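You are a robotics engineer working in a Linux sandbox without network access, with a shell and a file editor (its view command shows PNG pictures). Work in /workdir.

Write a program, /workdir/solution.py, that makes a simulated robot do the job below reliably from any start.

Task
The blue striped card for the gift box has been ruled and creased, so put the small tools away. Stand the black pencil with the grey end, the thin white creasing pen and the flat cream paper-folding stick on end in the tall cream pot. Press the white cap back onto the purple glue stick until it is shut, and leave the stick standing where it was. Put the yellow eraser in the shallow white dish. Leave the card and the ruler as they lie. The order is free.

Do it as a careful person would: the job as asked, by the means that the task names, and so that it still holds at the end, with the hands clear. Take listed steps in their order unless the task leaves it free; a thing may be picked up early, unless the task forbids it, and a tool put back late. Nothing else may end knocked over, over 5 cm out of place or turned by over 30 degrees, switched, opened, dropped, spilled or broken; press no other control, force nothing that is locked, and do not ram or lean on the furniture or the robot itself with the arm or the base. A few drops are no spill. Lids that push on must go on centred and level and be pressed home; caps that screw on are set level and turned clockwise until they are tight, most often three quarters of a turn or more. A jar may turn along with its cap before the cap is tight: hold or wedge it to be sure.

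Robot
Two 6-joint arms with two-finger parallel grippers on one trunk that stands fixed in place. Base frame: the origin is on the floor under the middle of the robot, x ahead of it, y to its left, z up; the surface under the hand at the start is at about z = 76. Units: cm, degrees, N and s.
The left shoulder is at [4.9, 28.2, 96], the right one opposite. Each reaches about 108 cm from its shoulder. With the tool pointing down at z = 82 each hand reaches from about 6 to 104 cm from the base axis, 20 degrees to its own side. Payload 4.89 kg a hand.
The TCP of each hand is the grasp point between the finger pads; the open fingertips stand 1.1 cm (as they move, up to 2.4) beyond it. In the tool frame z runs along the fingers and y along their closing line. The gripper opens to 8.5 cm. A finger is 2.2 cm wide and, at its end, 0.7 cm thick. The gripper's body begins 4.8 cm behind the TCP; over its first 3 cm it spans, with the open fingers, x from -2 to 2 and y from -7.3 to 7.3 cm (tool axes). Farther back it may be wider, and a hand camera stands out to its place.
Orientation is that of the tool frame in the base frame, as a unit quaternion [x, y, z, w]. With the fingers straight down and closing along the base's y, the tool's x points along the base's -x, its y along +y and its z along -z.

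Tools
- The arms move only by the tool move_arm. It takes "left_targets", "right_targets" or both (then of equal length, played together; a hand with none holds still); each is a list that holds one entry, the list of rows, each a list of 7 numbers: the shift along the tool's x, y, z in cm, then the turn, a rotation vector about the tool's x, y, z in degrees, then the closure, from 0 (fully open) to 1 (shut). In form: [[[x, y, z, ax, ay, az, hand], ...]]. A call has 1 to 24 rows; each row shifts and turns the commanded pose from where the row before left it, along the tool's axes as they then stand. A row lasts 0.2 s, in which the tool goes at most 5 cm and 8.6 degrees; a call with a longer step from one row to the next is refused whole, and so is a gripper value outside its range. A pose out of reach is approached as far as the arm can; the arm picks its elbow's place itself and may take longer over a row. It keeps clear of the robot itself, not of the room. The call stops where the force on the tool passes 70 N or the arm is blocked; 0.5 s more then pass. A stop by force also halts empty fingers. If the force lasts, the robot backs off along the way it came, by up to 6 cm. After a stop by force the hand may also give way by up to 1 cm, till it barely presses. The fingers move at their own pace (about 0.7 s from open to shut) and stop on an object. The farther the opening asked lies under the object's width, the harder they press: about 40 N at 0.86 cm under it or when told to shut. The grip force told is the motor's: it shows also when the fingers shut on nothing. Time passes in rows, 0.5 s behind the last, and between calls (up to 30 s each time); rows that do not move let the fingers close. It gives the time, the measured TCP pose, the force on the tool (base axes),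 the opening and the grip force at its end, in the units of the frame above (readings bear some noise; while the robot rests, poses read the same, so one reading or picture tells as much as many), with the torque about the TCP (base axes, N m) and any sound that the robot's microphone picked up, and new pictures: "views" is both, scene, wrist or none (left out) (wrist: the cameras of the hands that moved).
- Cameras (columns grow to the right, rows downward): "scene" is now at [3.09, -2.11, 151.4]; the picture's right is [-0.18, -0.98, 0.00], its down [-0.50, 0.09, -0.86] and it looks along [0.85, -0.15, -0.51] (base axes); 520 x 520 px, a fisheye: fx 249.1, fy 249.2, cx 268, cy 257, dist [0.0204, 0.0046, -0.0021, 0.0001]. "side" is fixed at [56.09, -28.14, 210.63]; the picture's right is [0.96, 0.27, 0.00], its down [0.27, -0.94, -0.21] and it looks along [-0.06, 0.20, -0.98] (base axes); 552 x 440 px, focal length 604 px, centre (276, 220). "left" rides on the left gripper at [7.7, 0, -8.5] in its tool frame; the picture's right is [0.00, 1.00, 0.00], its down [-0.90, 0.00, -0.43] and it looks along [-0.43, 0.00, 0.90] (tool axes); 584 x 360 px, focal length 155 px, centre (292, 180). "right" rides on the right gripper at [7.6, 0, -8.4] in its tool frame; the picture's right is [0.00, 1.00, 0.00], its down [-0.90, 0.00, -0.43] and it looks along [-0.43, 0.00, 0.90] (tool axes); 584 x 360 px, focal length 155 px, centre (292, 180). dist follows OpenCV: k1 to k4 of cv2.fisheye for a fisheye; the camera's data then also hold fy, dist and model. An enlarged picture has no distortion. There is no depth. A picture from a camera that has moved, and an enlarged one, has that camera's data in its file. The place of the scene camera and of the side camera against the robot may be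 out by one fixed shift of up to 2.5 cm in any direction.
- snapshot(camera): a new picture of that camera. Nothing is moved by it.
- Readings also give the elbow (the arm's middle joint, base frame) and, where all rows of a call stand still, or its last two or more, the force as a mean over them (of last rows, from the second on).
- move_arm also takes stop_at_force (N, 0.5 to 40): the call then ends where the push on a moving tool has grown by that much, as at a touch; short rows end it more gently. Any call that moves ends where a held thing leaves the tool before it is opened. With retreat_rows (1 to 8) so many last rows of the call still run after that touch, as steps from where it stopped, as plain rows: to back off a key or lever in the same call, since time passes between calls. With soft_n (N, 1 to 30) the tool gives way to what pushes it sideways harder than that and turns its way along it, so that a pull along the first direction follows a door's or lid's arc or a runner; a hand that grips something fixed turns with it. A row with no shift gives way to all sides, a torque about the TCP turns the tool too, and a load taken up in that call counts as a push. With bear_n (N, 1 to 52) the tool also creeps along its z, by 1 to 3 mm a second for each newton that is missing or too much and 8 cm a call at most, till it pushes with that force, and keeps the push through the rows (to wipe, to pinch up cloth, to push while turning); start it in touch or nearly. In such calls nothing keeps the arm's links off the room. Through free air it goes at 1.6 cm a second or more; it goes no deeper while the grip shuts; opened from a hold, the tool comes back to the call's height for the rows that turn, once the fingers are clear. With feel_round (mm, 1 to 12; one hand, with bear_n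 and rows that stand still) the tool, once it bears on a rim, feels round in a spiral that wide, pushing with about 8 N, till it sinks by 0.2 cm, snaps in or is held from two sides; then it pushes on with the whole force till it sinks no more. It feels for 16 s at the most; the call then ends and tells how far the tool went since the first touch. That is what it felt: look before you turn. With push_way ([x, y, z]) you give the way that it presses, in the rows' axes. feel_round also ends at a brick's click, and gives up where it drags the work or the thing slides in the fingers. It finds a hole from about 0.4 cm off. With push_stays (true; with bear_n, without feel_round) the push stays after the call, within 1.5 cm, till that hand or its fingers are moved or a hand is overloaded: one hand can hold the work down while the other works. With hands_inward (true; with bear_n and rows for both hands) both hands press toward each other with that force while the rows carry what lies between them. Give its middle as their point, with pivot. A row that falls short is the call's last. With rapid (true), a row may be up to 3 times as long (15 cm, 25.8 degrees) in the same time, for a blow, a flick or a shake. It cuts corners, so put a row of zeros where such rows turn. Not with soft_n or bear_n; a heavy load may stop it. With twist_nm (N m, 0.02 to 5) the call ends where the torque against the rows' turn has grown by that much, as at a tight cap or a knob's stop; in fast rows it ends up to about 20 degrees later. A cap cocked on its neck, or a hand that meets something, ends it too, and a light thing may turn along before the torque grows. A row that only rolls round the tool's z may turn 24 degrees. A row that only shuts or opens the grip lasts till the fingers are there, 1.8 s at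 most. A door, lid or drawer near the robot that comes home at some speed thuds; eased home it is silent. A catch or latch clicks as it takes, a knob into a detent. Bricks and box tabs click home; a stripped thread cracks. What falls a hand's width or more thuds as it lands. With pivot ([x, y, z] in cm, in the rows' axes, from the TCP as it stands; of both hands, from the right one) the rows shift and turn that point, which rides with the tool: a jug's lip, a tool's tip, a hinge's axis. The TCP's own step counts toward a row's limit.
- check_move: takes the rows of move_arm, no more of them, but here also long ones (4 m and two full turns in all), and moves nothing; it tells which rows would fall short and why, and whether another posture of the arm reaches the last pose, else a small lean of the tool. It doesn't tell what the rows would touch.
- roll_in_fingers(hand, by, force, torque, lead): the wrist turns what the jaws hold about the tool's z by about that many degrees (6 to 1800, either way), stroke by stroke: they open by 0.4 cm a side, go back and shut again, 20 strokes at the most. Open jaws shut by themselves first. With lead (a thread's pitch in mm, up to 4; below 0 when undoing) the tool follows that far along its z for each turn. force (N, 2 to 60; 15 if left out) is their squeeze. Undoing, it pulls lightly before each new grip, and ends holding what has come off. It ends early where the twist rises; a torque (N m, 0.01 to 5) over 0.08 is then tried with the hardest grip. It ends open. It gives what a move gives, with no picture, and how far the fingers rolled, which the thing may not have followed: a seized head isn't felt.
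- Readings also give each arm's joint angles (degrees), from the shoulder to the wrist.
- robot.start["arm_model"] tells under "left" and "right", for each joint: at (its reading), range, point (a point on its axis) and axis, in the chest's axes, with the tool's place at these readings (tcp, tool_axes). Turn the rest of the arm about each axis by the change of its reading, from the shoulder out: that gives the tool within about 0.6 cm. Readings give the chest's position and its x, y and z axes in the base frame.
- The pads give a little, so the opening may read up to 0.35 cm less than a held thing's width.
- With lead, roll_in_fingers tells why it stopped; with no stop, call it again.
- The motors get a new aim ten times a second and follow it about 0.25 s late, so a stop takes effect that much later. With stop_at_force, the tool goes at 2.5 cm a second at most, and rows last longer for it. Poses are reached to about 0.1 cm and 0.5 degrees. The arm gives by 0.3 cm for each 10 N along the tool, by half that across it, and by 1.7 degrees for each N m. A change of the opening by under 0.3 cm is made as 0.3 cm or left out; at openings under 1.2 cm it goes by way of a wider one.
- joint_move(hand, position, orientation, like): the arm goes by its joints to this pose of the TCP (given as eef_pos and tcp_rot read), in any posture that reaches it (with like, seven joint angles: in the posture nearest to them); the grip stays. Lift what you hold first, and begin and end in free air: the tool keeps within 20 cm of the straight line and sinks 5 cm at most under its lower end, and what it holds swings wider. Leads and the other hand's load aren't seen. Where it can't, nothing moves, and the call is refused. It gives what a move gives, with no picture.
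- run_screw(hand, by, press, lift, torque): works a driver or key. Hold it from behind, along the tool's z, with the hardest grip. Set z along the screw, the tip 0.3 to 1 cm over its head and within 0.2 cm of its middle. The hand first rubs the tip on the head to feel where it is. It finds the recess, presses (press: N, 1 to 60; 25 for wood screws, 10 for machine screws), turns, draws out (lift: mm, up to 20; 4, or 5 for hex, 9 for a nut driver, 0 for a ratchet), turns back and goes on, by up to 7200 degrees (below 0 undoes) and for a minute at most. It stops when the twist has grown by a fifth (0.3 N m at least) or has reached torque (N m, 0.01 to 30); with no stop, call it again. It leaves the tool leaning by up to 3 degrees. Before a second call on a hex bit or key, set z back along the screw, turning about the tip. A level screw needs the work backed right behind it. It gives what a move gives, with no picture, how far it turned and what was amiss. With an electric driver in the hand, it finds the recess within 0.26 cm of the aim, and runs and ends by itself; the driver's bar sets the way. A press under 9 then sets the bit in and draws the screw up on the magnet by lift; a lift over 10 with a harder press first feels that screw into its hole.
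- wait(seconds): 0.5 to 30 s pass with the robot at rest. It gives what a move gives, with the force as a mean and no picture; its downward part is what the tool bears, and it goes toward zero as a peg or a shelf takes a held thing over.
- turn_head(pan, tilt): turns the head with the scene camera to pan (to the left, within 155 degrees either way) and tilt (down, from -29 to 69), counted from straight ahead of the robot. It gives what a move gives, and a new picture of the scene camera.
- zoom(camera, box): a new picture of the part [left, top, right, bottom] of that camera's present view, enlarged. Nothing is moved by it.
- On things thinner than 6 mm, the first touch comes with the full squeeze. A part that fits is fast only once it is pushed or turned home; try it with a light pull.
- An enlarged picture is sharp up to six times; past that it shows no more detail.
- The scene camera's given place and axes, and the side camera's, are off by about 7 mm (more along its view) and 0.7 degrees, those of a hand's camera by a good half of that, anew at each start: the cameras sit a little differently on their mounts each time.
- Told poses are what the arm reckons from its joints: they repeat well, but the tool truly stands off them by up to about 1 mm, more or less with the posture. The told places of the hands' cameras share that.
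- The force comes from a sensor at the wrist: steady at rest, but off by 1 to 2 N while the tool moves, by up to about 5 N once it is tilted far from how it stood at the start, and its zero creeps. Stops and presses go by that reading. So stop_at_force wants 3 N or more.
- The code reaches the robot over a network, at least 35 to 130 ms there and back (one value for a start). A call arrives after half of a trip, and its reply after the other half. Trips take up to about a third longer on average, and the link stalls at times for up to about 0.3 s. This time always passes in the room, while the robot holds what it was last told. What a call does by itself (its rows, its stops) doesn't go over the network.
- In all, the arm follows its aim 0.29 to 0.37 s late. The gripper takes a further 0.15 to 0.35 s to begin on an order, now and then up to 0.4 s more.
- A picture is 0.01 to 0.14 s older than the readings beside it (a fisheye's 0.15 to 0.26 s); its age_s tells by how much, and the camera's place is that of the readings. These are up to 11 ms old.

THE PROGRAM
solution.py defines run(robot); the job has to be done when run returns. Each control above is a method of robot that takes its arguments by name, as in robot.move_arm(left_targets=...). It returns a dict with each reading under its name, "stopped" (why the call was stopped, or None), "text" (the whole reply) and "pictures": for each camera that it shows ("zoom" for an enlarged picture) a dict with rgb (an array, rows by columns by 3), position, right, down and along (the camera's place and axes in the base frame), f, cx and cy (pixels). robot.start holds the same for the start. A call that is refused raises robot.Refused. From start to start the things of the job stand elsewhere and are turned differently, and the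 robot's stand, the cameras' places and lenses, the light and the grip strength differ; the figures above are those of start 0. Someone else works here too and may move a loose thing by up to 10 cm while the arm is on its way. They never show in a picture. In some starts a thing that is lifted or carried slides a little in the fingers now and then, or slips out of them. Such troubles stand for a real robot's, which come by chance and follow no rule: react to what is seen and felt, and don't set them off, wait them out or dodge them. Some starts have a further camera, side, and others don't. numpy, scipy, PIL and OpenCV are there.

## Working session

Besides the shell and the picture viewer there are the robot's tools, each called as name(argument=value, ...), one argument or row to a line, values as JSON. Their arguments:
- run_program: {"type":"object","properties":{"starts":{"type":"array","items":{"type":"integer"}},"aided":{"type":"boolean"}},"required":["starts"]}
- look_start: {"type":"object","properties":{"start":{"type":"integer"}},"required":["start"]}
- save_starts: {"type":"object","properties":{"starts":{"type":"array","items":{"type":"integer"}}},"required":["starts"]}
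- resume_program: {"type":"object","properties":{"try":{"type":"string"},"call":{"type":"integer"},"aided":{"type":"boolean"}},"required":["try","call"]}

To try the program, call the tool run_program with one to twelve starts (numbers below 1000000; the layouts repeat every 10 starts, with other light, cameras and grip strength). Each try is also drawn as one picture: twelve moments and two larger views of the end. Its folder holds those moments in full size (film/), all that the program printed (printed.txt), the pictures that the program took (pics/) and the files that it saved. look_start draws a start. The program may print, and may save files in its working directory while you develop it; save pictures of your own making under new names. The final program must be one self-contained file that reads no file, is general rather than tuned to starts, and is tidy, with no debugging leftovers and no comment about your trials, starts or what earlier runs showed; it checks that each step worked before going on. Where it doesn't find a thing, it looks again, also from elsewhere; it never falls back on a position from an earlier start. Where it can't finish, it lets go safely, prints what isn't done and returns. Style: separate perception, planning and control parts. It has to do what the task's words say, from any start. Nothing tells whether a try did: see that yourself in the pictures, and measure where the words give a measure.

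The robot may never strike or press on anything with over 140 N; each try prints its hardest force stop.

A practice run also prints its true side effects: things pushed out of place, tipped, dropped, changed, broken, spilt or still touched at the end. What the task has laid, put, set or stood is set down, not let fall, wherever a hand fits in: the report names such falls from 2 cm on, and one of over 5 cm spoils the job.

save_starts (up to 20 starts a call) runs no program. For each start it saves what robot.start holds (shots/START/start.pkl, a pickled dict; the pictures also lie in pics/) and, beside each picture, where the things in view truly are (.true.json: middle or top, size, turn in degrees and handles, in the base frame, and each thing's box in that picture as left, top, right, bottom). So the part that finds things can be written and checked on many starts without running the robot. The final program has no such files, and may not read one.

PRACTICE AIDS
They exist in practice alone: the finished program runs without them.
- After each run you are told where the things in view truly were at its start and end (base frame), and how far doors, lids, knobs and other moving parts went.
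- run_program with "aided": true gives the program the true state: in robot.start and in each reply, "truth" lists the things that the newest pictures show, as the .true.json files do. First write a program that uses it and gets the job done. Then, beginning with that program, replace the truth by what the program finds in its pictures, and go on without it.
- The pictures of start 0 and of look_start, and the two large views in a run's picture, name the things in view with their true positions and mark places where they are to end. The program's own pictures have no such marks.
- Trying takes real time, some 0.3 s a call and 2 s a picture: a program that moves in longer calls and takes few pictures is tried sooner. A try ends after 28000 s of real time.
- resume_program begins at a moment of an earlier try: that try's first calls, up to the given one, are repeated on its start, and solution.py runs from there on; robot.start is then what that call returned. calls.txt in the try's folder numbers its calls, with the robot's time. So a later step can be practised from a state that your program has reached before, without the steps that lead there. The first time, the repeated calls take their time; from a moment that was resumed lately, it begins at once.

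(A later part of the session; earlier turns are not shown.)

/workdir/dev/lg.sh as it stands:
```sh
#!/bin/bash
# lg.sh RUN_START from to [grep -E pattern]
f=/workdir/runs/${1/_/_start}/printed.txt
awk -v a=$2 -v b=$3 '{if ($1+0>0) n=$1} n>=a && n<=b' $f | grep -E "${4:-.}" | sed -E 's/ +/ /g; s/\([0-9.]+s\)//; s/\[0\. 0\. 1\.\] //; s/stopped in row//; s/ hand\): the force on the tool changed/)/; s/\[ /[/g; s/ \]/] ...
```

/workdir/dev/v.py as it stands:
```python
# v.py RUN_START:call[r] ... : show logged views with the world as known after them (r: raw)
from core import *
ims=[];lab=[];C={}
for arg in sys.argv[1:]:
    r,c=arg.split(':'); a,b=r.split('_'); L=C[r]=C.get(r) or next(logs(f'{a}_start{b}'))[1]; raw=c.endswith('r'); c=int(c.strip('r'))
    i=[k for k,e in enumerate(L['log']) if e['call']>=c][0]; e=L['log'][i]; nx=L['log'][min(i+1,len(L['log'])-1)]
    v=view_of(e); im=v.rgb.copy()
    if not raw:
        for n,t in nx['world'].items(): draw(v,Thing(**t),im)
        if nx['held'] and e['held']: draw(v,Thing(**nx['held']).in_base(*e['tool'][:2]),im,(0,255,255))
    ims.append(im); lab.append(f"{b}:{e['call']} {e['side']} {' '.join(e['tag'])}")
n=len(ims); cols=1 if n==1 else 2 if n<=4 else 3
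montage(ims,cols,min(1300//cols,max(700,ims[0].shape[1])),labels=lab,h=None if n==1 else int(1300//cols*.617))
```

```bash
cd /workdir/dev; ./lg.sh 015_129 86 89 "near|go "; ./lg.sh 015_130 224 227 "near|go "; ./lg.sh 015_129 195 204 "search_pot|contents"; ./lg.sh 015_124 230 290 "best .*pencil|near.*pencil|go |stop"; python v.py 015_129:88 015_130:226 015_124:155 015_129:200 015_129:203 015_129:203r 015_124:267 015_122:107 015_124:243
```

```text
 87 134.0 find_near -> 0.29 <pot [43.43 -33.1 80.5] err [0.13 0.3 0.]> 
 88 134.0 find_near -> 0.37 <pot [43.46 -33.04 80.5] err [0.16 0.36 0.]> 
 89 134.0 find_near -> 0.79 <pot [43.85 -33.31 80.5] err [0.55 0.09 0.]> 
 226 363.2 find_near -> 0.39 <pot [53.74 1.5 80.5] err [0.44 0.3 0.]> 
 227 363.2 find_near -> 0.49 <pot [53.77 1.52 80.5] err [0.47 0.32 0.]> 
 197 328.3 search_pot -> 0.59 <folding stick [42.93 -33.08 82.75] [-0.24 0.44 0.87] err [-28.97 -10.08 6.45] BIGERR> 
 197 328.3 search_pot -> 0.52 <folding stick [44.12 -34.95 82.71] [-0.19 0.44 -0.88] err [-27.78 -11.95 6.41] BIGERR> 
 197 328.3 search_pot -> 0.40 <pen [44.03 -34.71 82.49] [-0.21 0.45 -0.87] err [0.53 -0.51 0.09]> 
 197 328.3 search_pot -> 0.12 <pencil [43.24 -32.85 84.01] [-0.12 -0.09 0.99] err [-21.56 -33.35 7.61] BIGERR> 
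 197 328.3 search_pot -> 0.06 <pencil [43.94 -35.32 84.01] [0.16 0.02 -0.99] err [-20.86 -35.82 7.61] BIGERR> 
 197 328.3 contents left pot -> [] 
 200 338.3 search_pot -> 0.68 <folding stick [44.21 -35.19 83.52] [-0.13 -0.14 0.98] err [-27.69 -12.19 7.22] BIGERR> 
 200 338.3 search_pot -> 0.73 <folding stick [44.09 -35.04 83.48] [0.14 0.15 -0.98] err [-27.81 -12.04 7.18] BIGERR> 
 200 338.3 search_pot -> 0.77 <pen [43.67 -34.52 82.65] [-0.14 0.35 -0.93] err [0.17 -0.32 0.25]> 
 200 338.3 search_pot -> 0.37 <pencil [42.29 -33.65 83.83] [-0.01 -0.25 0.97] err [-22.51 -34.15 7.43] BIGERR> 
 200 338.3 search_pot -> 0.25 <pencil [41.73 -33.36 83.98] [0.01 0.21 -0.98] err [-23.07 -33.86 7.58] BIGERR> 
 200 338.3 contents left pot -> ['folding stick', 'pen'] 
 203 346.0 search_pot -> 0.78 <folding stick [44.16 -35.06 83.43] [0.16 0.14 -0.98] err [-27.74 -12.06 7.13] BIGERR> 
 203 346.0 search_pot -> 0.78 <pen [43.52 -34.41 82.53] [-0.17 0.38 -0.91] err [0.02 -0.21 0.13]> 
 203 346.0 search_pot -> 0.35 <pencil [42.82 -34.1 83.73] [0.06 -0.3 0.95] err [-21.98 -34.6 7.33] BIGERR> 
 203 346.0 search_pot -> 0.29 <pencil [42.73 -34.08 83.79] [-0.06 0.3 -0.95] err [-22.07 -34.58 7.39] BIGERR> 
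 203 346.0 contents left pot -> ['folding stick', 'pen'] 
 236 382.5 best 0.40 <pencil [94.76 38.74 76.36] [-0.87 -0.49 0.] err [33.06 34.74 0.06] BIGERR> next [0.38]
 236 382.5 best 0.72 <pencil [61.72 3.77 76.36] [1. 0.08 0.] err [0.02 -0.23 0.06]> next [0.71]
 236 382.5 go left [61.67 3.76 82.54 -175.2 0.] pencil
 243 413.2 find_near -> 0.63 <pencil [61.66 4.28 76.36] [1. 0.08 0.] err [-0.04 0.28 0.06]> 
 248 416.8 find_near -> 0.50 <pencil [61.76 4.18 76.36] [1. 0.09 0.] err [0.06 0.18 0.06]> 
 249 416.8 find_near -> 0.54 <pencil [61.48 4.12 76.36] [1. 0.09 0.] err [-0.22 0.12 0.06]> 
 251 424.0 stop:  8 (left) [61.52 4.1 78.43] [-0.1 0. 0.9]
 259 428.0 go left [52.97 -3.94 82.52 -30. 0.]
 263 442.1 stop:  9 (left) [53.02 -3.96 78.53] [1. -0.6 0.2]
 266 445.6 find_near -> 0.47 <pencil [52.71 -4.11 76.37] [-0.86 0.51 -0.] err [-0.09 -0.01 0.07]> 
 267 445.6 find_near -> 0.40 <pencil [52.82 -4.18 76.37] [-0.86 0.51 -0.] err [0.02 -0.08 0.07]> 
 268 445.6 find_near -> 0.46 <pencil [52.51 -4.28 76.37] [-0.86 0.51 -0.] err [-0.29 -0.18 0.07]> 
 284 456.9 best 0.50 <pencil [52.44 -4.11 76.36] [-0.86 0.51 0.] err [-0.36 -0.01 0.06]> next [0.41]
 284 456.9 best 0.61 <pencil [52.43 -4.3 76.36] [-0.87 0.5 0.] err [-0.37 -0.2 0.06]> next [0.36]
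```

View /workdir/dev/a.png

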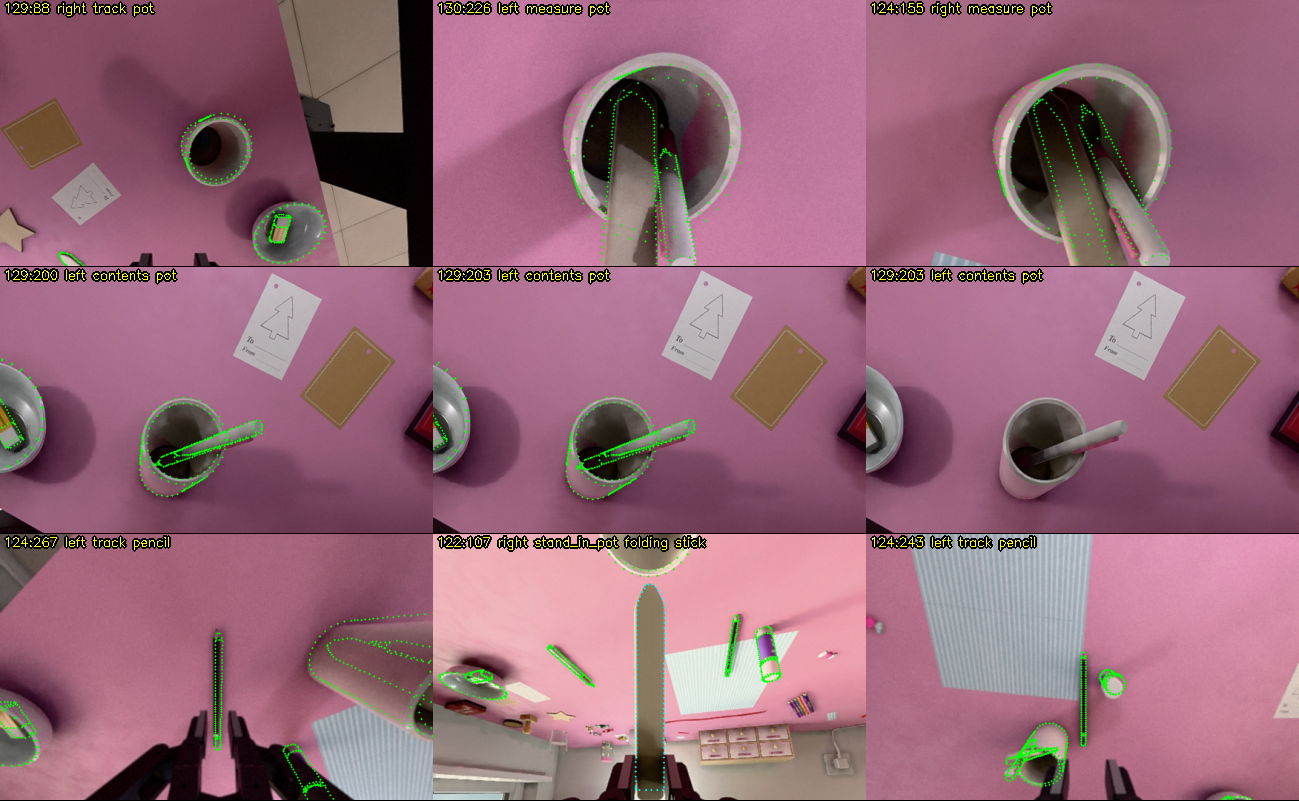

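```bash
cd /workdir/dev && wc -l parts/*.py && cat parts/0_head.py parts/1_things.py parts/2a_camera.py
```

```text
   21 parts/0_head.py
  294 parts/1_things.py
  187 parts/2a_camera.py
  300 parts/2b_shapes.py
  176 parts/2c_eyes.py
  304 parts/3_planning.py
  132 parts/4_control.py
  342 parts/5_job.py
 1756 total
"""Put the small craft tools away and shut the glue stick.

Perception finds the things in the hand cameras' pictures by their colours and
fits their shapes to the edges. Planning picks an arm, grasps and paths that
stay in reach and clear of everything. Control moves the arms, and the job runs
the steps, checking each one and trying again where it did not work.

Units are cm, degrees and N. A hand pose is (x, y, z, yaw, pitch): the fingers
close along a level line, and at pitch 0 they point straight down.
"""
import itertools
from collections import Counter, defaultdict, namedtuple
from contextlib import suppress
from dataclasses import dataclass, field, replace
from functools import cached_property, partial

import cv2
import numpy as np
from scipy.spatial import cKDTree
from scipy.spatial.transform import Rotation

# ----------------------------------------------------------------------------
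# Things and frames
# ----------------------------------------------------------------------------

UP = np.array([0.0, 0.0, 1.0])
CLOSING = np.array([0.0, 1.0, 0.0])
DESK = 76.0
FINGERTIP = 2.44
FINGER_HALF_WIDTH = 1.1
FULL_GAP = 8.5
EMPTY_GAP = 0.3
LINK_RADIUS = 6.0
FAR_CORNER = np.array([104.0, 60.0])

Size = namedtuple("Size", "length width thickness")
SIZES = {
    "pencil": Size(15.3, 0.75, 0.72),
    "pen": Size(13.6, 1.0, 1.0),
    "folding stick": Size(14.3, 2.0, 0.6),
    "eraser": Size(4.6, 1.95, 1.1),
    "cap": Size(2.5, 2.26, 2.26),
    "glue stick": Size(7.4, 2.1, 2.1),
    "pot": Size(9.0, 6.4, 6.4),
    "dish": Size(3.7, 10.4, 10.4),
}
RODS = ("folding stick", "pen", "pencil")
STANDING = ("pot", "dish", "glue stick")
HOMES = {"cap": "glue stick", "eraser": "dish", **dict.fromkeys(RODS, "pot")}
POT_BORE = 2.7
POT_FLOOR = 0.45
DISH_FLOOR = 0.6
CAP_BORE = 0.9
NECK_RADIUS = 0.87
CAP_TRAVEL = 1.6


class Setback(Exception):
    """A step did not work out and has to be begun anew."""


def unit(v):
    return v / np.maximum(np.linalg.norm(v, axis=-1, keepdims=True), 1e-9)


def wrap(angle):
    return (angle + 180.0) % 360.0 - 180.0


def grid(*values):
    """All combinations of these values, as rows."""
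    return np.stack(np.meshgrid(*values, indexing="ij"), axis=-1).reshape(-1, len(values)).astype(float)


def level(yaw):
    """The level unit vector (or vectors) with this heading."""
    yaw = np.radians(yaw)
    return np.stack([np.cos(yaw), np.sin(yaw), np.zeros_like(yaw)], axis=-1)


def heading(v):
    return np.degrees(np.arctan2(v[..., 1], v[..., 0]))


def tool_axes(yaw, pitch):
    """The matrix (or matrices) whose columns are the tool's x, y and z."""
    yaw, pitch = np.broadcast_arrays(np.asarray(yaw, float), np.radians(pitch))
    ahead, sin, cos = level(yaw), np.sin(pitch)[..., None], np.cos(pitch)[..., None]
    return np.stack([sin * UP - cos * ahead, level(yaw + 90.0), -sin * ahead - cos * UP], axis=-1)


def pose_with(tool_point, place, yaw, pitch):
    """The hand pose that brings a point of the tool frame to a place."""
    return np.r_[place - tool_axes(yaw, pitch) @ tool_point, yaw, pitch]


def shifted(pose, shift):
    return pose + np.r_[shift, 0.0, 0.0]


def at_height(pose, z):
    return shifted(pose, (z - pose[2]) * UP)


def carried(poses, points):
    """Points of the tool frame at each of the poses."""
    return poses[:, None, :3] + np.einsum("nij,kj->nki", tool_axes(poses[:, 3], poses[:, 4]), points[:, :3])


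def finger_spheres(gap):
    """Spheres (x, y, z, radius) in the tool frame that cover both fingers."""
    half = gap / 2
    finger = [(x, half + 0.37, 2.05, 0.4) for x in (-0.7, 0.0, 0.7)]
    finger += [(x, half + 0.68, z, 0.72) for x in (-0.45, 0.45) for z in (1.1, 0.1, -0.9)]
    finger += [(0, half + 1.7, -2.9, 1.7), (0, 0.55 * half + 3.0, -5.2, 1.8), (0, 4.9, -7.4, 2.0),
               (0, 1.5, -7.0, 2.3), (0, 2.0, -9.0, 2.3)]
    return np.vstack([finger, np.array(finger) * [1, -1, 1, 1]])


def hand_spheres(gap):
    """Spheres in the tool frame that cover the gripper and its camera."""
    body = [(0, 0, z, 4.3) for z in (-12.5, -16.5, -20.5)]
    body += [(-4.3, 0, -9.9, 2.1), (-4.3, 0, -11.5, 2.1), (7.95, 0, -10.2, 2.4), (5.0, 0, -11.8, 1.3)]
    return np.vstack([finger_spheres(gap), body])


class Kinematics:
    """Closed-form joint angles of one arm in its elbow-up posture."""

    def __init__(self, model, chest):
        points, axes = np.array(model["point"]) + chest, np.array(model["axis"])
        normal = axes[1]
        spans = np.diff(points, axis=0)
        spans = np.linalg.norm(spans - np.outer(spans @ normal, normal), axis=1)
        self.base = points[0]
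        self.upper_arm, self.forearm = spans[2], spans[3]
        self.wrist = abs((points[6] - points[5]) @ axes[5])
        self.offset = (points[6] - points[0]) @ normal
        self.hand = abs((np.array(model["tcp"]) + chest - points[5]) @ axes[6])
        self.sense = np.sign(axes[0][2])
        self.limits = np.delete(np.array(model["range"]), 2, axis=0)

    def solve(self, poses):
        """Joint angles, the angle left to the nearest limit, and points along the arm's links."""
        axes = tool_axes(poses[:, 3], poses[:, 4])
        x, z = axes[..., 0], axes[..., 2]
        hub = poses[:, :3] - self.hand * z - self.base
        sine = self.offset / np.maximum(np.hypot(hub[:, 0], hub[:, 1]), abs(self.offset))
        swing = heading(hub) - np.degrees(np.arcsin(sine))
        out, normal = level(swing), level(swing + 90.0)
        link = unit(np.cross(z, normal))
        knuckle = hub - self.wrist * link
        wrist = knuckle - self.offset * normal
        reach = np.linalg.norm(wrist, axis=1)
        bend = np.arccos(np.clip((reach ** 2 - self.upper_arm ** 2 - self.forearm ** 2)
                                 / (2 * self.upper_arm * self.forearm), -1, 1))
        lean = (np.arctan2(np.sum(wrist * out, 1), wrist[:, 2])
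                - np.arctan2(self.forearm * np.sin(bend), self.upper_arm + self.forearm * np.cos(bend)))
        flex = lean + bend + np.arctan2(link[:, 2], np.sum(link * out, 1))
        sideways = np.degrees(np.arcsin(np.sum(z * normal, 1)))
        roll = np.arctan2(np.sum(np.cross(x, link) * z, 1), -np.sum(link * x, 1))
        joints = np.c_[self.sense * swing, np.degrees(np.c_[lean, bend, flex]),
                       90.0 - self.sense * sideways, self.sense * np.degrees(roll)]
        slack = np.c_[joints - self.limits[:, 0], self.limits[:, 1] - joints,
                      75.0 - np.abs(sideways), joints[:, 2] - 12.0, 50.0 - 90.0 * np.abs(sine)].min(axis=1)
        elbow = self.upper_arm * (np.sin(lean)[:, None] * out + np.cos(lean)[:, None] * UP)
        links = [hub, knuckle, (knuckle + wrist) / 2]
        links += [wrist + share * (elbow - wrist) for share in np.linspace(0, 1, 7)]
        return joints, slack, np.stack(links, axis=1) + self.base

    def spheres(self, pose, margin):
        """Spheres round the hand and the arm in one pose."""
        hand, links = hand_spheres(FULL_GAP / 2), self.solve(pose[None])[2][0]
        return np.vstack([np.c_[carried(pose[None], hand)[0], hand[:, 3] + margin],
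                          np.c_[links, np.full(len(links), LINK_RADIUS + margin)]])


@dataclass(frozen=True, eq=False)
class Thing:
    """A thing's middle, the direction of its length (to its point or top) and of its width.

    With rows of these in place of single vectors it stands for many poses of the thing.
    """
    name: str
    centre: np.ndarray
    axis: np.ndarray
    across: np.ndarray

    @classmethod
    def along(cls, name, centre, axis):
        """The thing with its width level."""
        return cls(name, np.asarray(centre, float), axis, level(heading(axis) + 90.0))

    def __getitem__(self, rows):
        return Thing(self.name, self.centre[rows], self.axis[rows], self.across[rows])

    @property
    def size(self):
        return SIZES[self.name]

    @property
    def foot(self):
        return self.centre - self.axis * self.size.length / 2

    @property
    def top(self):
        return self.centre + self.axis * self.size.length / 2

    @property
    def upright(self):
        return self.axis[2] > 0.9

    def extent(self, direction):
        """How far the thing reaches along a direction."""
        along, across, through = np.abs([self.axis, self.across, np.cross(self.axis, self.across)] @ direction)
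        return along * self.size.length + np.hypot(across * self.size.width, through * self.size.thickness)

    def distance(self, other):
        """How far the ends lie from those of another pose of this thing."""
        return np.linalg.norm([self.foot - other.foot, self.top - other.top], axis=-1).max(axis=0)

    def moved(self, moves, pivot=None):
        """The thing shifted by a move's first three numbers and turned by its rotation vector."""
        pivot = self.centre if pivot is None else pivot
        turn = Rotation.from_rotvec(moves[..., 3:], degrees=True).as_matrix()
        return Thing(self.name, pivot + moves[..., :3] + turn @ (self.centre - pivot),
                     turn @ self.axis, turn @ self.across)

    def in_tool(self, origin, axes):
        return Thing(self.name, (self.centre - origin) @ axes, self.axis @ axes, self.across @ axes)

    def in_base(self, origin, axes):
        return Thing(self.name, origin + axes @ self.centre, axes @ self.axis, axes @ self.across)

    def surroundings(self, margin):
        """Points that enclose the thing with a margin."""
        ring = (margin + self.size.width / 2) * level(np.arange(0.0, 360.0, 45.0))
        return np.vstack([self.foot + ring, self.top + ring])

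    def hides(self, points, eye, margin=0.0):
        """Whether this standing thing is in the way from the points to an eye."""
        depth, to_eye = self.top[2] - points[..., 2], eye - points
        offset, run = (self.centre - points)[..., :2], to_eye[..., :2] / np.maximum(to_eye[..., 2:], 0.1)
        rise = np.clip((offset * run).sum(axis=-1) / ((run * run).sum(axis=-1) + 1e-9), 0, np.maximum(depth, 0))
        return (depth > 0) & (np.linalg.norm(offset - rise[..., None] * run, axis=-1) < self.size.width / 2 + margin)

    def spheres(self):
        """Spheres that fill a slim thing."""
        length, width, thickness = self.size
        if self.name in ("cap", "glue stick"):
            length += 0.4 * thickness
        steps = np.linspace(-0.5, 0.5, int(1.5 * length / thickness)) * (length - thickness)
        lanes = np.linspace(-0.5, 0.5, 3) * (width - thickness) if width > 1.5 * thickness else [0.0]
        return np.array([[*(self.centre + step * self.axis + lane * self.across), thickness / 2]
                         for step in steps for lane in lanes])


@dataclass
class World:
    """What is known of the desk: its near right corner, the job's things, and points that other things may fill.

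    A thing is unchecked from when a hand lets go of it until it is seen again.
    """
    corner: np.ndarray = field(default_factory=lambda: FAR_CORNER * [0, -1])
    things: dict = field(default_factory=dict)
    unchecked: set = field(default_factory=set)
    clutter: np.ndarray = field(default_factory=lambda: np.zeros((0, 3)))

    def __getitem__(self, name):
        if name not in self.things:
            raise Setback(f"the {name} has not been found")
        return self.things[name]

    def missing(self):
        return [name for name in (*STANDING, *HOMES) if name not in self.things]

    def at_home(self, name):
        """Whether a thing is in or on the thing that it belongs to."""
        if name not in self.things or HOMES.get(name) not in self.things:
            return False
        thing, home = self[name], self[HOMES[name]]
        aside, height = np.linalg.norm((thing.centre - home.centre)[:2]), thing.centre[2] - DESK
        if name == "eraser":
            return aside < 3.5
        return aside < home.size.width / 2 and height > 5.0 and abs(thing.axis[2]) > 0.8

    def cap_depth(self):
        """How far the cap has gone down over the glue stick."""
        return self["glue stick"].top[2] - self["cap"].foot[2] if self.at_home("cap") else 0.0

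    def done(self, name):
        there = self.cap_depth() > CAP_TRAVEL - 0.25 if name == "cap" else self.at_home(name)
        return there and name not in self.unchecked

    def place(self, thing):
        """Note a thing's pose; what is in it or on it goes along."""
        for name, home in HOMES.items():
            if home == thing.name and self.at_home(name):
                self.things[name] = replace(self[name], centre=self[name].centre + thing.centre - self[home].centre)
        self.things[thing.name] = thing
        self.unchecked.discard(thing.name)

    def screens(self, name):
        """The tall things that may hide this one."""
        return [self[other] for other in ("pot", "glue stick") if other != name and other in self.things]

    def resting_spots(self, low, high, spacing, name=None):
        """A grid of the points between two corners on which a thing can rest."""
        low, high = np.maximum(low[:2], self.corner + 1.0), np.minimum(high[:2], FAR_CORNER)
        spots = grid(np.arange(low[0], high[0], spacing), np.arange(low[1], high[1], spacing), [DESK])
        if "dish" in self.things and name in HOMES:
            spots[np.linalg.norm(spots - self["dish"].foot, axis=1) < 3.5, 2] += DISH_FLOOR
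        return spots


# ----------------------------------------------------------------------------
# Perception: cameras and pictures
# ----------------------------------------------------------------------------

MAX_ZOOM = 6.0
TILE_OVERLAP = 0.1
EDGE_DIRECTIONS = 8

# A colour is one or more ranges of pinkness, of warmth and of brightness against the surroundings.
LIT = (-0.8, 3.0)
COLOURS = {
    "white": [((-0.04, 0.06), (-0.02, 0.15), LIT)],
    "cream": [((-0.04, 0.09), (0.12, 0.3), LIT)],
    "mirrored white": [((-0.02, 0.19), (0.02, 0.25), LIT)],
    "shaded white": [((-0.11, 0.04), (0.05, 0.6), (-3.0, 0.0))],
    "yellow": [((-2.0, 0.02), (0.38, 4.0), LIT)],
    "purple": [((0.28, 2.0), (-1.0, 0.0), (-1.2, 3.0))],
    "rose": [((0.26, 0.7), (0.25, 0.52), LIT)],
    "grey": [((-0.05, 0.12), (-0.35, 0.07), (-3.0, 0.0))],
    "black": [((-0.05, 0.22), (-0.42, 0.13), (-3.0, -0.4)), ((-0.05, 0.5), (-0.2, 0.35), (-3.0, -1.0))],
    "desk": [((0.16, 0.33), (0.14, 0.3), LIT)],
    "card": [((-0.05, 0.01), (-0.17, -0.04), LIT)],
}
COLOURS["bare"] = COLOURS["desk"] + COLOURS["card"]
COLOURS["any white"] = COLOURS["white"] + COLOURS["shaded white"]
COLOUR_SLACK = np.array([0.06, 0.07, 0.25], np.float32)
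CLEAR_CONTRAST = np.array([0.09, 0.09, 0.3], np.float32)


def colour_match(tints, colour):
    """How well tints suit a colour, from 0 to 1."""
    misses = [(np.maximum(low - tints, tints - high) / COLOUR_SLACK).max(axis=-1)
              for low, high in np.array(COLOURS[colour], np.float32).transpose(0, 2, 1)]
    return np.clip(1 - np.min(misses, axis=0), 0, 1)


@dataclass(frozen=True)
class Pinhole:
    """A camera's place, its axes as rows (right, down, along), focal length and picture centre."""
    position: np.ndarray
    axes: np.ndarray
    focal: float
    centre: np.ndarray

    @classmethod
    def of(cls, picture):
        axes = np.array([picture["right"], picture["down"], picture["along"]], float)
        return cls(np.array(picture["position"], float), axes, picture["f"], np.array([picture["cx"], picture["cy"]]))

    def project(self, points):
        local = (points - self.position) @ self.axes.T
        return self.centre + self.focal * local[..., :2] / np.maximum(local[..., 2:], 0.1)

    def rays(self, pixels):
        return unit((pixels - self.centre) / self.focal @ self.axes[:2] + self.axes[2])

    def pixels_per_cm(self, points):
        return self.focal / np.maximum((points - self.position) @ self.axes[2], 1.0)

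    def doubt(self, point):
        """How far off a thing on the desk may seem from here."""
        offset = self.position - point
        return 0.15 + 0.014 * (offset @ offset) / max(offset[2], 3.0)


class View:
    """A picture with its camera's lens and colour cast, and the spheres of the robot that hide a part of it."""
    CELL = 4

    def __init__(self, rgb, lens, cast, blockers):
        self.rgb, self.lens, self.cast = rgb, lens, cast
        self.size = np.array(rgb.shape[1::-1])
        rays = lens.rays(np.dstack(np.meshgrid(*(np.arange(0, side, self.CELL) for side in self.size))))
        self.clear = np.ones(rays.shape[:2], bool)
        for *centre, radius in blockers:
            offset = centre - lens.position
            self.clear &= rays @ offset < np.sqrt(max(offset @ offset - radius ** 2, 0))

    @cached_property
    def tints(self):
        red, green, blue = cv2.split(np.log(cv2.GaussianBlur(self.rgb + np.float32(24), (0, 0), 0.8)))
        brightness = np.maximum.reduce([red, green, blue])
        brightness -= cv2.blur(brightness, (201, 201))
        return np.dstack([(red + blue) / 2 - green, red - blue, brightness]) - np.float32(self.cast)

    @cached_property
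    def edge_distances(self):
        """For each direction, how far each pixel lies from an edge that runs that way."""
        dx, dy = (cv2.Sobel(cv2.GaussianBlur(self.rgb, (0, 0), 1.2), cv2.CV_16S, *way) for way in ((1, 0), (0, 1)))
        edges = cv2.Canny(dx, dy, 18, 30, L2gradient=True) > 0
        doubled_angle = np.angle(-((dx[edges] + 1j * dy[edges]) ** 2).sum(axis=1))
        distances = []
        for direction in np.linspace(0, 2 * np.pi, EDGE_DIRECTIONS, endpoint=False):
            empty = np.ones(edges.shape, np.uint8)
            empty[edges] = np.cos(doubled_angle - direction) < 0.75
            distances.append(cv2.distanceTransform(empty, cv2.DIST_L2, 3))
        return np.minimum(distances, 1e3)

    def pixels(self, points):
        """The rows and columns at which points appear, and whether they are in sight."""
        exact = self.lens.project(points)
        column, row = np.moveaxis(np.clip(exact, 0, self.size - 1).astype(int), -1, 0)
        inside = (np.abs(exact[..., 0] - column) < 1) & (np.abs(exact[..., 1] - row) < 1)
        return row, column, inside & self.clear[row // self.CELL, column // self.CELL]

    def past(self, screens, points):
        """Whether points show past these standing things."""
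        return ~np.any([screen.hides(points, self.lens.position, 0.2) for screen in screens], axis=0)

    def colour_match(self, points, colour):
        row, column, in_sight = self.pixels(points)
        return colour_match(self.tints[row, column], colour), in_sight

    def contrast(self, points, others):
        """How clearly the points differ in colour from the others, from 0 to 1."""
        here, there = (self.tints[self.pixels(places)[:2]] for places in (points, others))
        return np.minimum(np.linalg.norm((here - there) / CLEAR_CONTRAST, axis=-1), 1.0)

    def edge_match(self, points, onward, tolerance):
        """How near the points lie to edges that run toward the onward points, from 0 to 1."""
        row, column, in_sight = self.pixels(points)
        run = self.lens.project(onward) - self.lens.project(points)
        direction = np.round(heading(run) * EDGE_DIRECTIONS / 180).astype(int) % EDGE_DIRECTIONS
        allowed = np.hypot(1.3, tolerance * self.lens.pixels_per_cm(points))
        return 1 / (1 + (self.edge_distances[direction, row, column] / allowed) ** 2), in_sight


class Camera:
    """A hand camera. It takes enlarged pictures of a part of the room and joins them."""

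    def __init__(self, robot, arm, other_arm):
        self.robot, self.arm, self.other_arm = robot, arm, other_arm
        picture = robot.start["pictures"][arm.side]
        lens = Pinhole.of(picture)
        self.size = np.array(picture["rgb"].shape[1::-1])
        self.mount = replace(lens, position=(lens.position - arm.position) @ arm.axes, axes=lens.axes @ arm.axes)
        self.correction, self.cast = np.zeros(3), np.zeros(3)

    @property
    def lens(self):
        return replace(self.mount, position=self.arm.to_base(self.mount.position),
                       axes=self.mount.axes @ self.arm.axes.T)

    def faces(self, point):
        """Whether the camera looks down on a point."""
        pixel = self.lens.project(point)
        return bool(np.all((pixel > 0) & (pixel < self.size))) and unit(self.lens.position - point)[2] > 0.42

    def blockers(self):
        """Spheres round the fingers, their load and the other arm."""
        spheres = finger_spheres(self.arm.gap)
        if self.arm.held is not None:
            spheres = np.vstack([spheres, self.arm.held.spheres() + [0, 0, 0, 0.3]])
        return np.vstack([np.c_[self.arm.to_base(spheres[:, :3]), spheres[:, 3]],
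                          self.other_arm.kinematics.spheres(self.other_arm.pose, 0.5)])

    def look(self, points, tiles=(1, 1), past_hand=True):
        """A view of these points, joined from so many pictures across and down."""
        pixels = np.clip(self.lens.project(points), 0, self.size)
        low, high = pixels.min(axis=0), pixels.max(axis=0)
        cover = 1 + (np.array(tiles) - 1) * (1 - TILE_OVERLAP)
        tile = self.size * max(((high - low) / (cover * self.size)).max(), 1 / MAX_ZOOM)
        extent = np.minimum(tile * cover, self.size)
        low = np.clip((low + high - extent) / 2, 0, self.size - extent)
        corners = itertools.product(*map(np.linspace, low, low + extent - tile, tiles))
        pictures = [self.robot.zoom(camera=self.arm.side, box=[int(v) for v in (*corner, *(corner + tile))])
                    ["pictures"]["zoom"] for corner in corners]
        lens = Pinhole.of(pictures[0])
        lens = replace(lens, position=lens.position + self.arm.axes @ self.correction)
        rgb = pictures[0]["rgb"] if len(pictures) == 1 else join_pictures(pictures)
        return View(rgb, lens, self.cast, self.blockers() if past_hand else ())


def join_pictures(pictures):
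    """Blend overlapping pictures into the first one's pixel grid."""
    first = Pinhole.of(pictures[0])
    height, width = pictures[0]["rgb"].shape[:2]
    weight = (np.outer(np.bartlett(height), np.bartlett(width)) + 1e-4)[..., None]
    scales = [first.focal / picture["f"] for picture in pictures]
    warps = [np.c_[scale * np.eye(2), first.centre - scale * Pinhole.of(picture).centre]
             for scale, picture in zip(scales, pictures)]
    size = tuple(int(v) for v in warps[-1] @ [width - 8, height - 8, 1])
    total = sum(cv2.warpAffine(np.dstack([picture["rgb"] * weight, weight]).astype(np.float32), warp, size)
                for picture, warp in zip(pictures, warps))
    return (total[..., :3] / np.maximum(total[..., 3:], 1e-6)).round().astype(np.uint8)
```

```bash
cd /workdir/dev && cat parts/2b_shapes.py
```

```text
# ----------------------------------------------------------------------------
# Perception: matching shapes to a view
# ----------------------------------------------------------------------------

# A profile lists corners as (place along the axis, half width, colour up to the next corner).
# The glue stick's ends at its collar, so that it suits the stick both open and shut.
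PROFILES = {
    "pencil": [(-7.55, 0, "grey"), (-7.55, 0.37, "grey"), (-5.55, 0.37, None), (-5.2, 0.37, "black"),
               (6.85, 0.37, "mirrored white"), (7.65, 0.02, None)],
    "pen": [(-6.78, 0, "white"), (-6.78, 0.37, "white"), (-6.1, 0.45, "white"), (1.88, 0.47, "rose"),
            (5.05, 0.49, "rose"), (5.07, 0.3, None), (6.1, 0.08, None), (6.8, 0.06, None)],
    "folding stick": [(-7.1, 0, "cream"), (-7.1, 0.98, "cream"), (5.68, 0.98, "cream"), (6.3, 0.77, "cream"),
                      (7.1, 0.32, "cream"), (7.15, 0, None)],
    "eraser": [(-2.27, 0.95, None), (-2.05, 1.0, "yellow"), (0.66, 0.99, "mirrored white"), (2.27, 0.95, None)],
    "cap": [(-1.25, 0, "shaded white"), (-1.25, 0.9, "white"), (-1.25, 1.13, "mirrored white"),
            (1.15, 1.13, "any white"), (1.27, 1.03, "any white"), (1.27, 0, None)],
    "glue stick": [(-3.7, 1.05, "mirrored white"), (-2.53, 1.07, "purple"), (1.78, 1.08, "mirrored white"),
                   (2.06, 1.05, None)],
    "pot": [(-4.47, 3.02, "mirrored white"), (4.46, 3.2, "white"), (4.46, 2.79, "shaded white"), (4.46, 0, None)],
    "dish": [(1.82, 5.18, "white"), (1.85, 4.99, "white"), (1.85, 0, None)],
}
TELLTALE_COLOURS = ("rose", "black", "cream", "yellow")
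BOXY = ("eraser", "folding stick")
SEEN = 0.42
SURE = 0.58
FINE = 0.04
GRID = 0.3
LIT_DEPTH = 3.0
TRIALS = 20000
RANDOM = np.random.default_rng(0)

# Edges of an open finger pad in the tool frame, with y counted from the pad's face.
PAD_OUTLINE = np.array([[(-1.05, 0.0, -2.5), (-1.03, 0.0, 0.6)], [(-0.6, 0.0, 1.08), (0.7, 0.0, 1.1)],
                        [(0.97, 0.1, 0.98), (0.97, 0.62, 0.98)], [(1.1, 0.67, 0.15), (1.1, 0.67, 0.7)],
                        [(-0.95, 0.0, -2.64), (-0.6, 0.0, -2.64)]])

Match = namedtuple("Match", "score thing")


class Shape:
    """The edges and colours that a thing shows, sampled at a spacing.

    A sample is (place along the axis, half width, angle from the side that faces the camera,
    -1 or 1 on the outline, -1 or 1 on an end face).
    """

    def __init__(self, name, spacing):
        self.name, self.size = name, SIZES[name]
        profile = PROFILES[name]
        edges, flanks, patches = [], [], defaultdict(list)
        for (*first, colour), (*second, _) in zip(profile, profile[1:]):
            run = np.subtract(second, first)
            count = int(round(np.linalg.norm(run) / spacing))
            for share in (np.arange(count) + 0.5) / count:
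                spot = first + share * run
                if run[0] > 0.15:
                    edges += [[(*(spot + step * run), 90 * side, side, 0) for step in (0, 0.01)] for side in (-1, 1)]
                    patches[colour] += [(*spot, angle, 0, 0) for angle in (-35, 0, 35)]
                    if colour in TELLTALE_COLOURS:
                        flanks += [(*(spot + (0, 0.5 * abs(side))), 90 * side, side, 0) for side in (0, -1, 1)]
                elif self.end_at(spot[0]):
                    patches[colour] += [(*spot, angle, 0, self.end_at(spot[0])) for angle in (45, 135, 225, 315)]
        for (*_, colour_before), (along, radius, colour) in zip(profile[:1] + profile, profile):
            end = self.end_at(along)
            if radius > 0.2 and (end or colour != colour_before):
                angles = np.linspace(-180, 180, int(np.clip(2 * np.pi * radius / spacing, 8, 32)), endpoint=False)
                edges += [[(along, radius, angle + step, 0, end) for step in (0, 1)]
                          for angle in angles if end or abs(angle) < 80]
        self.edges, self.onward = np.array(edges, np.float32).transpose(1, 0, 2)
        self.flanks = np.array(flanks, np.float32)
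        thirds = np.digitize(self.edges[:, 0] / self.size.length, [-1 / 6, 1 / 6])
        self.stretches = np.eye(3, dtype=np.float32)[thirds * (name in RODS)]
        self.patches = {colour: np.array(samples, np.float32) for colour, samples in patches.items() if colour}
        self.main_colour = max(self.patches, key=lambda colour: len(self.patches[colour]))

    def end_at(self, along):
        return np.sign(along) * (abs(along) > self.size.length / 2 - 0.15)

    def place(self, samples, poses, eye):
        """Where the samples lie in each pose, and whether their side and their end face the eye."""
        along, radius, angle, outline, end = samples.T
        flatness = self.size.thickness / self.size.width
        frames = np.stack([poses.axis, poses.across, np.cross(poses.axis, poses.across)], axis=1).astype(np.float32)
        beyond, beside, above = (frames @ (eye - poses.centre).astype(np.float32)[..., None]).transpose(1, 0, 2)
        above, angle = above / flatness, np.radians(angle)
        away = np.hypot(beside, above) + 1e-6
        side_faces = away * np.where(outline, 0.7, np.cos(angle)) > radius
        if self.name in BOXY:
            beside, above = np.cbrt(np.cbrt([beside, above]))
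        angle = angle + np.arctan2(above, beside) - outline * np.arcsin(np.minimum(radius / away, 1))
        cos, sin = np.cos(angle), np.sin(angle)
        if self.name in BOXY:
            radius = radius / np.maximum(np.maximum(np.abs(cos), np.abs(sin)), 0.78)
        local = np.stack([np.broadcast_to(along, cos.shape), radius * cos, radius * flatness * sin], axis=-1)
        return poses.centre[:, None] + local @ frames, side_faces, beyond * end > self.size.length / 2

    def edge_scores(self, view, poses, tolerance, exposed, least, screens):
        points, side_faces, end_faces = self.place(self.edges, poses, view.lens.position)
        match, in_sight = view.edge_match(points, self.place(self.onward, poses, view.lens.position)[0], tolerance)
        facing = (side_faces | end_faces) & exposed(points)
        seen = (facing & in_sight & view.past(screens, points)).astype(np.float32)
        expected = np.maximum(np.maximum(seen.sum(axis=1), least * facing.sum(axis=1)), 0.2 * len(self.edges))
        in_stretches = np.maximum(seen @ self.stretches, least * facing @ self.stretches)
        weakest_stretch = (((match * seen) @ self.stretches + 1) / (in_stretches + 1)).min(axis=1)
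        return (match * seen).sum(axis=1) / expected * np.minimum(0.6 + weakest_stretch, 1.0)

    def colour_scores(self, view, poses, exposed, screens):
        logs, weights = 0.0, 1e-6
        for colour, samples in self.patches.items():
            points, side_faces, end_faces = self.place(samples, poses, view.lens.position)
            match, in_sight = view.colour_match(points, colour)
            seen = np.where(samples[:, 4], end_faces, side_faces) & exposed(points)
            seen &= in_sight & view.past(screens, points)
            count = seen.sum(axis=1)
            logs = logs + np.sqrt(count) * np.log(0.1 + 0.9 * (match * seen).sum(axis=1) / np.maximum(count, 1))
            weights = weights + np.sqrt(count)
        return np.exp(logs / weights)

    def contrast_scores(self, view, poses):
        """How clearly the telltale colour stands out against what lies on either side of it."""
        if not len(self.flanks):
            return 1.0
        points = self.place(self.flanks, poses, view.lens.position)[0]
        middle, left, right = (points[:, first::3] for first in range(3))
        return np.minimum(0.35 + np.minimum(view.contrast(middle, left), view.contrast(middle, right)).mean(axis=1), 1)

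    def scores(self, view, poses, tolerance, exposed=lambda points: True, least=0.6, screens=()):
        """How well each pose suits the view, from 0 to 1.

        Only points that are exposed count. The score falls where under `least` of these is in sight
        past the screens, and for a rod that is seen end on.
        """
        scores = (self.edge_scores(view, poses, tolerance, exposed, least, screens)
                  * self.colour_scores(view, poses, exposed, screens) * self.contrast_scores(view, poses))
        broadside = np.linalg.norm(np.cross(poses.axis, unit(view.lens.position - poses.centre)), axis=1)
        return scores * np.minimum(broadside / 0.33, 1.0) if self.name in RODS else scores


SHAPES = {name: Shape(name, 0.35) for name in SIZES}
ROUGH_SHAPES = {name: Shape(name, np.clip(max(size) / 6, 0.8, 1.6)) for name, size in SIZES.items()}


def maximise(score, dimensions, coarse, rounds=9, count=120):
    """The best of ever closer random trials; score takes rows of unit spread and a shrinking tolerance."""
    best, spread = np.zeros(dimensions), np.eye(dimensions)
    for tolerance in np.geomspace(coarse, FINE, rounds):
        trials = RANDOM.multivariate_normal(best, spread, count)
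        leaders = trials[np.argsort(-score(trials, tolerance))[:count // 8]]
        best = leaders[:count // 20].mean(axis=0)
        spread = 0.9 * (leaders - best).T @ (leaders - best) / len(leaders) + 0.15 * spread
    return best


def fit(view, guess, shifts, turns=(), pivot=None, stiffness=0.0, **sight):
    """Refine a pose by multiples of these shifts and turns; stiffness holds it near the guess."""
    moves = np.array([(*shift, 0, 0, 0) for shift in shifts] + [(0, 0, 0, *turn) for turn in turns])

    def score(trials, tolerance):
        return SHAPES[guess.name].scores(view, guess.moved(trials @ moves, pivot), tolerance, **sight)

    best = maximise(lambda trials, tolerance: score(trials, tolerance) - stiffness * (trials ** 2).sum(axis=1),
                    len(moves), coarse=0.25, rounds=5 + len(moves), count=40 * len(moves))
    return Match(score(best[None], FINE)[0], guess.moved(best @ moves, pivot))


def best_guesses(view, poses, count, **sight):
    """The few distinct poses, out of many, that suit the view best."""
    for shapes, tolerance in ((ROUGH_SHAPES, 0.3), (SHAPES, 0.2)):
        batches = np.array_split(np.arange(len(poses.centre)), 1 + len(poses.centre) // 2000)
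        scores = [shapes[poses.name].scores(view, poses[batch], tolerance, **sight) for batch in batches]
        poses = poses[np.argsort(-np.concatenate(scores))[:600]]
    guesses = []
    while len(poses.centre) and len(guesses) < count:
        guesses.append(poses[0])
        poses = poses[poses.distance(poses[0]) > 0.8 + poses.size.length / 10]
    return guesses


def best_match(matches):
    return max(matches, key=lambda match: match.score, default=Match(0.0, None))


def outweighs(elsewhere, expected):
    """Whether a match is good enough, and enough better than the one at the expected pose, to be believed."""
    if elsewhere.score < SURE - 0.05:
        return False
    return elsewhere.score > expected.score + 0.02 + 0.04 * min(elsewhere.thing.distance(expected.thing), 3.0)


def fit_on_desk(view, guess, spread, **sight):
    """Refine the place and heading of a thing at rest."""
    turns = [] if abs(guess.axis[2]) > 0.9 else [UP * np.degrees(spread / guess.size.length)]
    return fit(view, guess, spread * np.eye(3)[:2], turns, **sight)


def attitudes(name):
    """The ways in which a thing may rest at the origin, the usual one first."""
    length, width, thickness = SIZES[name]
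    lying, standing = Thing.along(name, thickness / 2 * UP, level(0.0)), Thing.along(name, length / 2 * UP, UP)
    if name == "cap":
        return [standing, replace(standing, axis=-UP), lying]
    if name == "eraser":
        return [lying, Thing(name, width / 2 * UP, level(0.0), UP)]
    return [standing if name in STANDING else lying]


def likely_poses(view, attitude, spots):
    """Poses of a thing at those spots whose colour allows for it."""
    if abs(attitude.axis[2]) > 0.9:
        on_desk, in_sight = view.colour_match(spots + attitude.size.length * UP, "desk")
        spots = spots[in_sight & (on_desk < 0.9)]
        return attitude.moved(np.c_[spots, np.zeros_like(spots)])
    match, in_sight = view.colour_match(spots + attitude.centre, SHAPES[attitude.name].main_colour)
    spots = spots[in_sight & (match > 0.4) & (view.colour_match(spots + attitude.centre, "desk")[0] < 0.9)]
    headings = int(np.clip(40000 / max(len(spots), 1), 8, 40))
    yaws = 360.0 * (np.arange(headings) + RANDOM.random((len(spots), 1))).ravel() / headings
    return attitude.moved(np.c_[np.repeat(spots, headings, axis=0), np.outer(yaws, UP)])


def openness(view, thing):
    """The share of a thing's surroundings that is bare desk or card."""
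    around = thing.surroundings(0.9)
    if thing.name in RODS:
        line, aside = np.linspace(thing.foot, thing.top, 12), (thing.size.width / 2 + 0.9) * thing.across
        around = np.vstack([line - aside, line + aside])
    bare, in_sight = view.colour_match(around, "bare")
    return (bare * in_sight).sum() / max(in_sight.sum(), 1)


def search_desk(view, name, spots, **sight):
    """The likeliest matches of a thing at rest on one of these spots."""
    matches = []
    for rank, attitude in enumerate(attitudes(name)):
        for guess in best_guesses(view, likely_poses(view, attitude, spots), 2 if rank else 4, **sight):
            score, thing = fit_on_desk(view, guess, 0.4, **sight)
            in_dish = thing.centre[2] > DESK + attitude.centre[2] + DISH_FLOOR / 2
            score *= (0.88 if rank else 1.0) * min(0.5 + in_dish + openness(view, thing), 1.0)
            matches.append(Match(score, thing))
    return matches


def search_pot(view, rod, pot):
    """The best match of a rod that leans in the pot, the same way up as it was and not far from there."""
    def exposed(points):
        to_eye, depth = view.lens.position - points, pot.top[2] - points[..., 2:]
        at_rim = points + to_eye * depth / np.maximum(to_eye[..., 2:], 0.1) - pot.top
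        return depth[..., 0] < LIT_DEPTH * (np.linalg.norm(at_rim, axis=-1) < POT_BORE)

    def directions():
        return level(RANDOM.uniform(0, 360, TRIALS))

    def near_wall():
        return (POT_BORE - 0.3 - RANDOM.exponential(0.2, (TRIALS, 1))) * directions()

    feet = pot.foot + POT_FLOOR * UP + near_wall()
    ways = unit(pot.top + near_wall() - feet)
    poses = Thing(rod.name, feet + ways * rod.size.length / 2, np.copysign(1, rod.axis[2]) * ways,
                  unit(np.cross(ways, directions())))
    nearest = poses[np.argsort(poses.distance(rod))[:TRIALS // 50]]
    guesses = best_guesses(view, nearest, 1, exposed=exposed) + best_guesses(view, poses, 3, exposed=exposed)
    matches = [fit(view, guess, 0.15 * np.eye(3)[:2], [*np.eye(3)[:2], 12 * guess.axis], stiffness=0.003,
                   exposed=exposed) for guess in guesses]
    return max(matches, key=lambda match: match.score - 0.04 * min(match.thing.distance(rod), 5.0))


def fit_on_stick(view, stick):
    """The best match of the cap on the glue stick, at any depth; at the very top it may sit askew."""
    caps = [Thing.along("cap", stick.top + (SIZES["cap"].length / 2 - depth) * UP, UP)
            for depth in np.linspace(0.0, CAP_TRAVEL, 3)]
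    return best_match(fit(view, cap, np.diag([0.03, 0.03, 0.5]), play * np.eye(3)[:2], cap.foot, stiffness=0.01)
                      for cap, play in zip(caps, (12.0, 2.0, 0.5)))


def fit_in_hand(view, arm):
    """The best match of the held thing, which may have slid and swung between the pads."""
    guess, y = arm.load, arm.axes[:, 1]
    grip, swing = arm.to_base([0, 0, FINGERTIP - 0.5]), np.degrees(0.1 / guess.size.length)
    slides = np.array([0.3 * guess.axis, 0.12 * np.cross(y, guess.axis), 0.1 * y])
    freedom = dict(shifts=slides, turns=[swing * np.cross(y, guess.axis), 3.0 * y], pivot=grip, stiffness=0.004)
    slips = RANDOM.normal(size=(TRIALS, 3)) * RANDOM.uniform(0.3, 3.0, (TRIALS, 1))
    poses = guess.moved(np.c_[slips[:, :2] @ slides[:2], np.outer(7.0 * slips[:, 2], y)], grip)
    near, far = (fit(view, pose, **freedom) for pose in [guess, *best_guesses(view, poses, 1)])
    return far if outweighs(far, near) else near


def mount_error(view, arm):
    """How far a hand camera sits off its told place, in the tool frame, as the open pads show."""
    lines = np.concatenate([(PAD_OUTLINE + [0, arm.gap / 2, 0]) * [1, side, 1] for side in (-1, 1)])
    points = np.linspace(lines[:, 0], lines[:, 1], 13)
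    points, onward = points[:-1].reshape(-1, 3), points[1:].reshape(-1, 3)

    def score(errors, tolerance):
        match, _ = view.edge_match(*(arm.to_base(p - errors[:, None]) for p in (points, onward)), tolerance)
        return match.mean(axis=1)

    trials = RANDOM.normal(0, 0.55, (TRIALS, 3))
    rough = trials[np.argmax(score(trials, 0.08))]
    return rough + 0.08 * maximise(lambda steps, tolerance: score(rough + 0.08 * steps, tolerance / 2), 3, 0.15)
```

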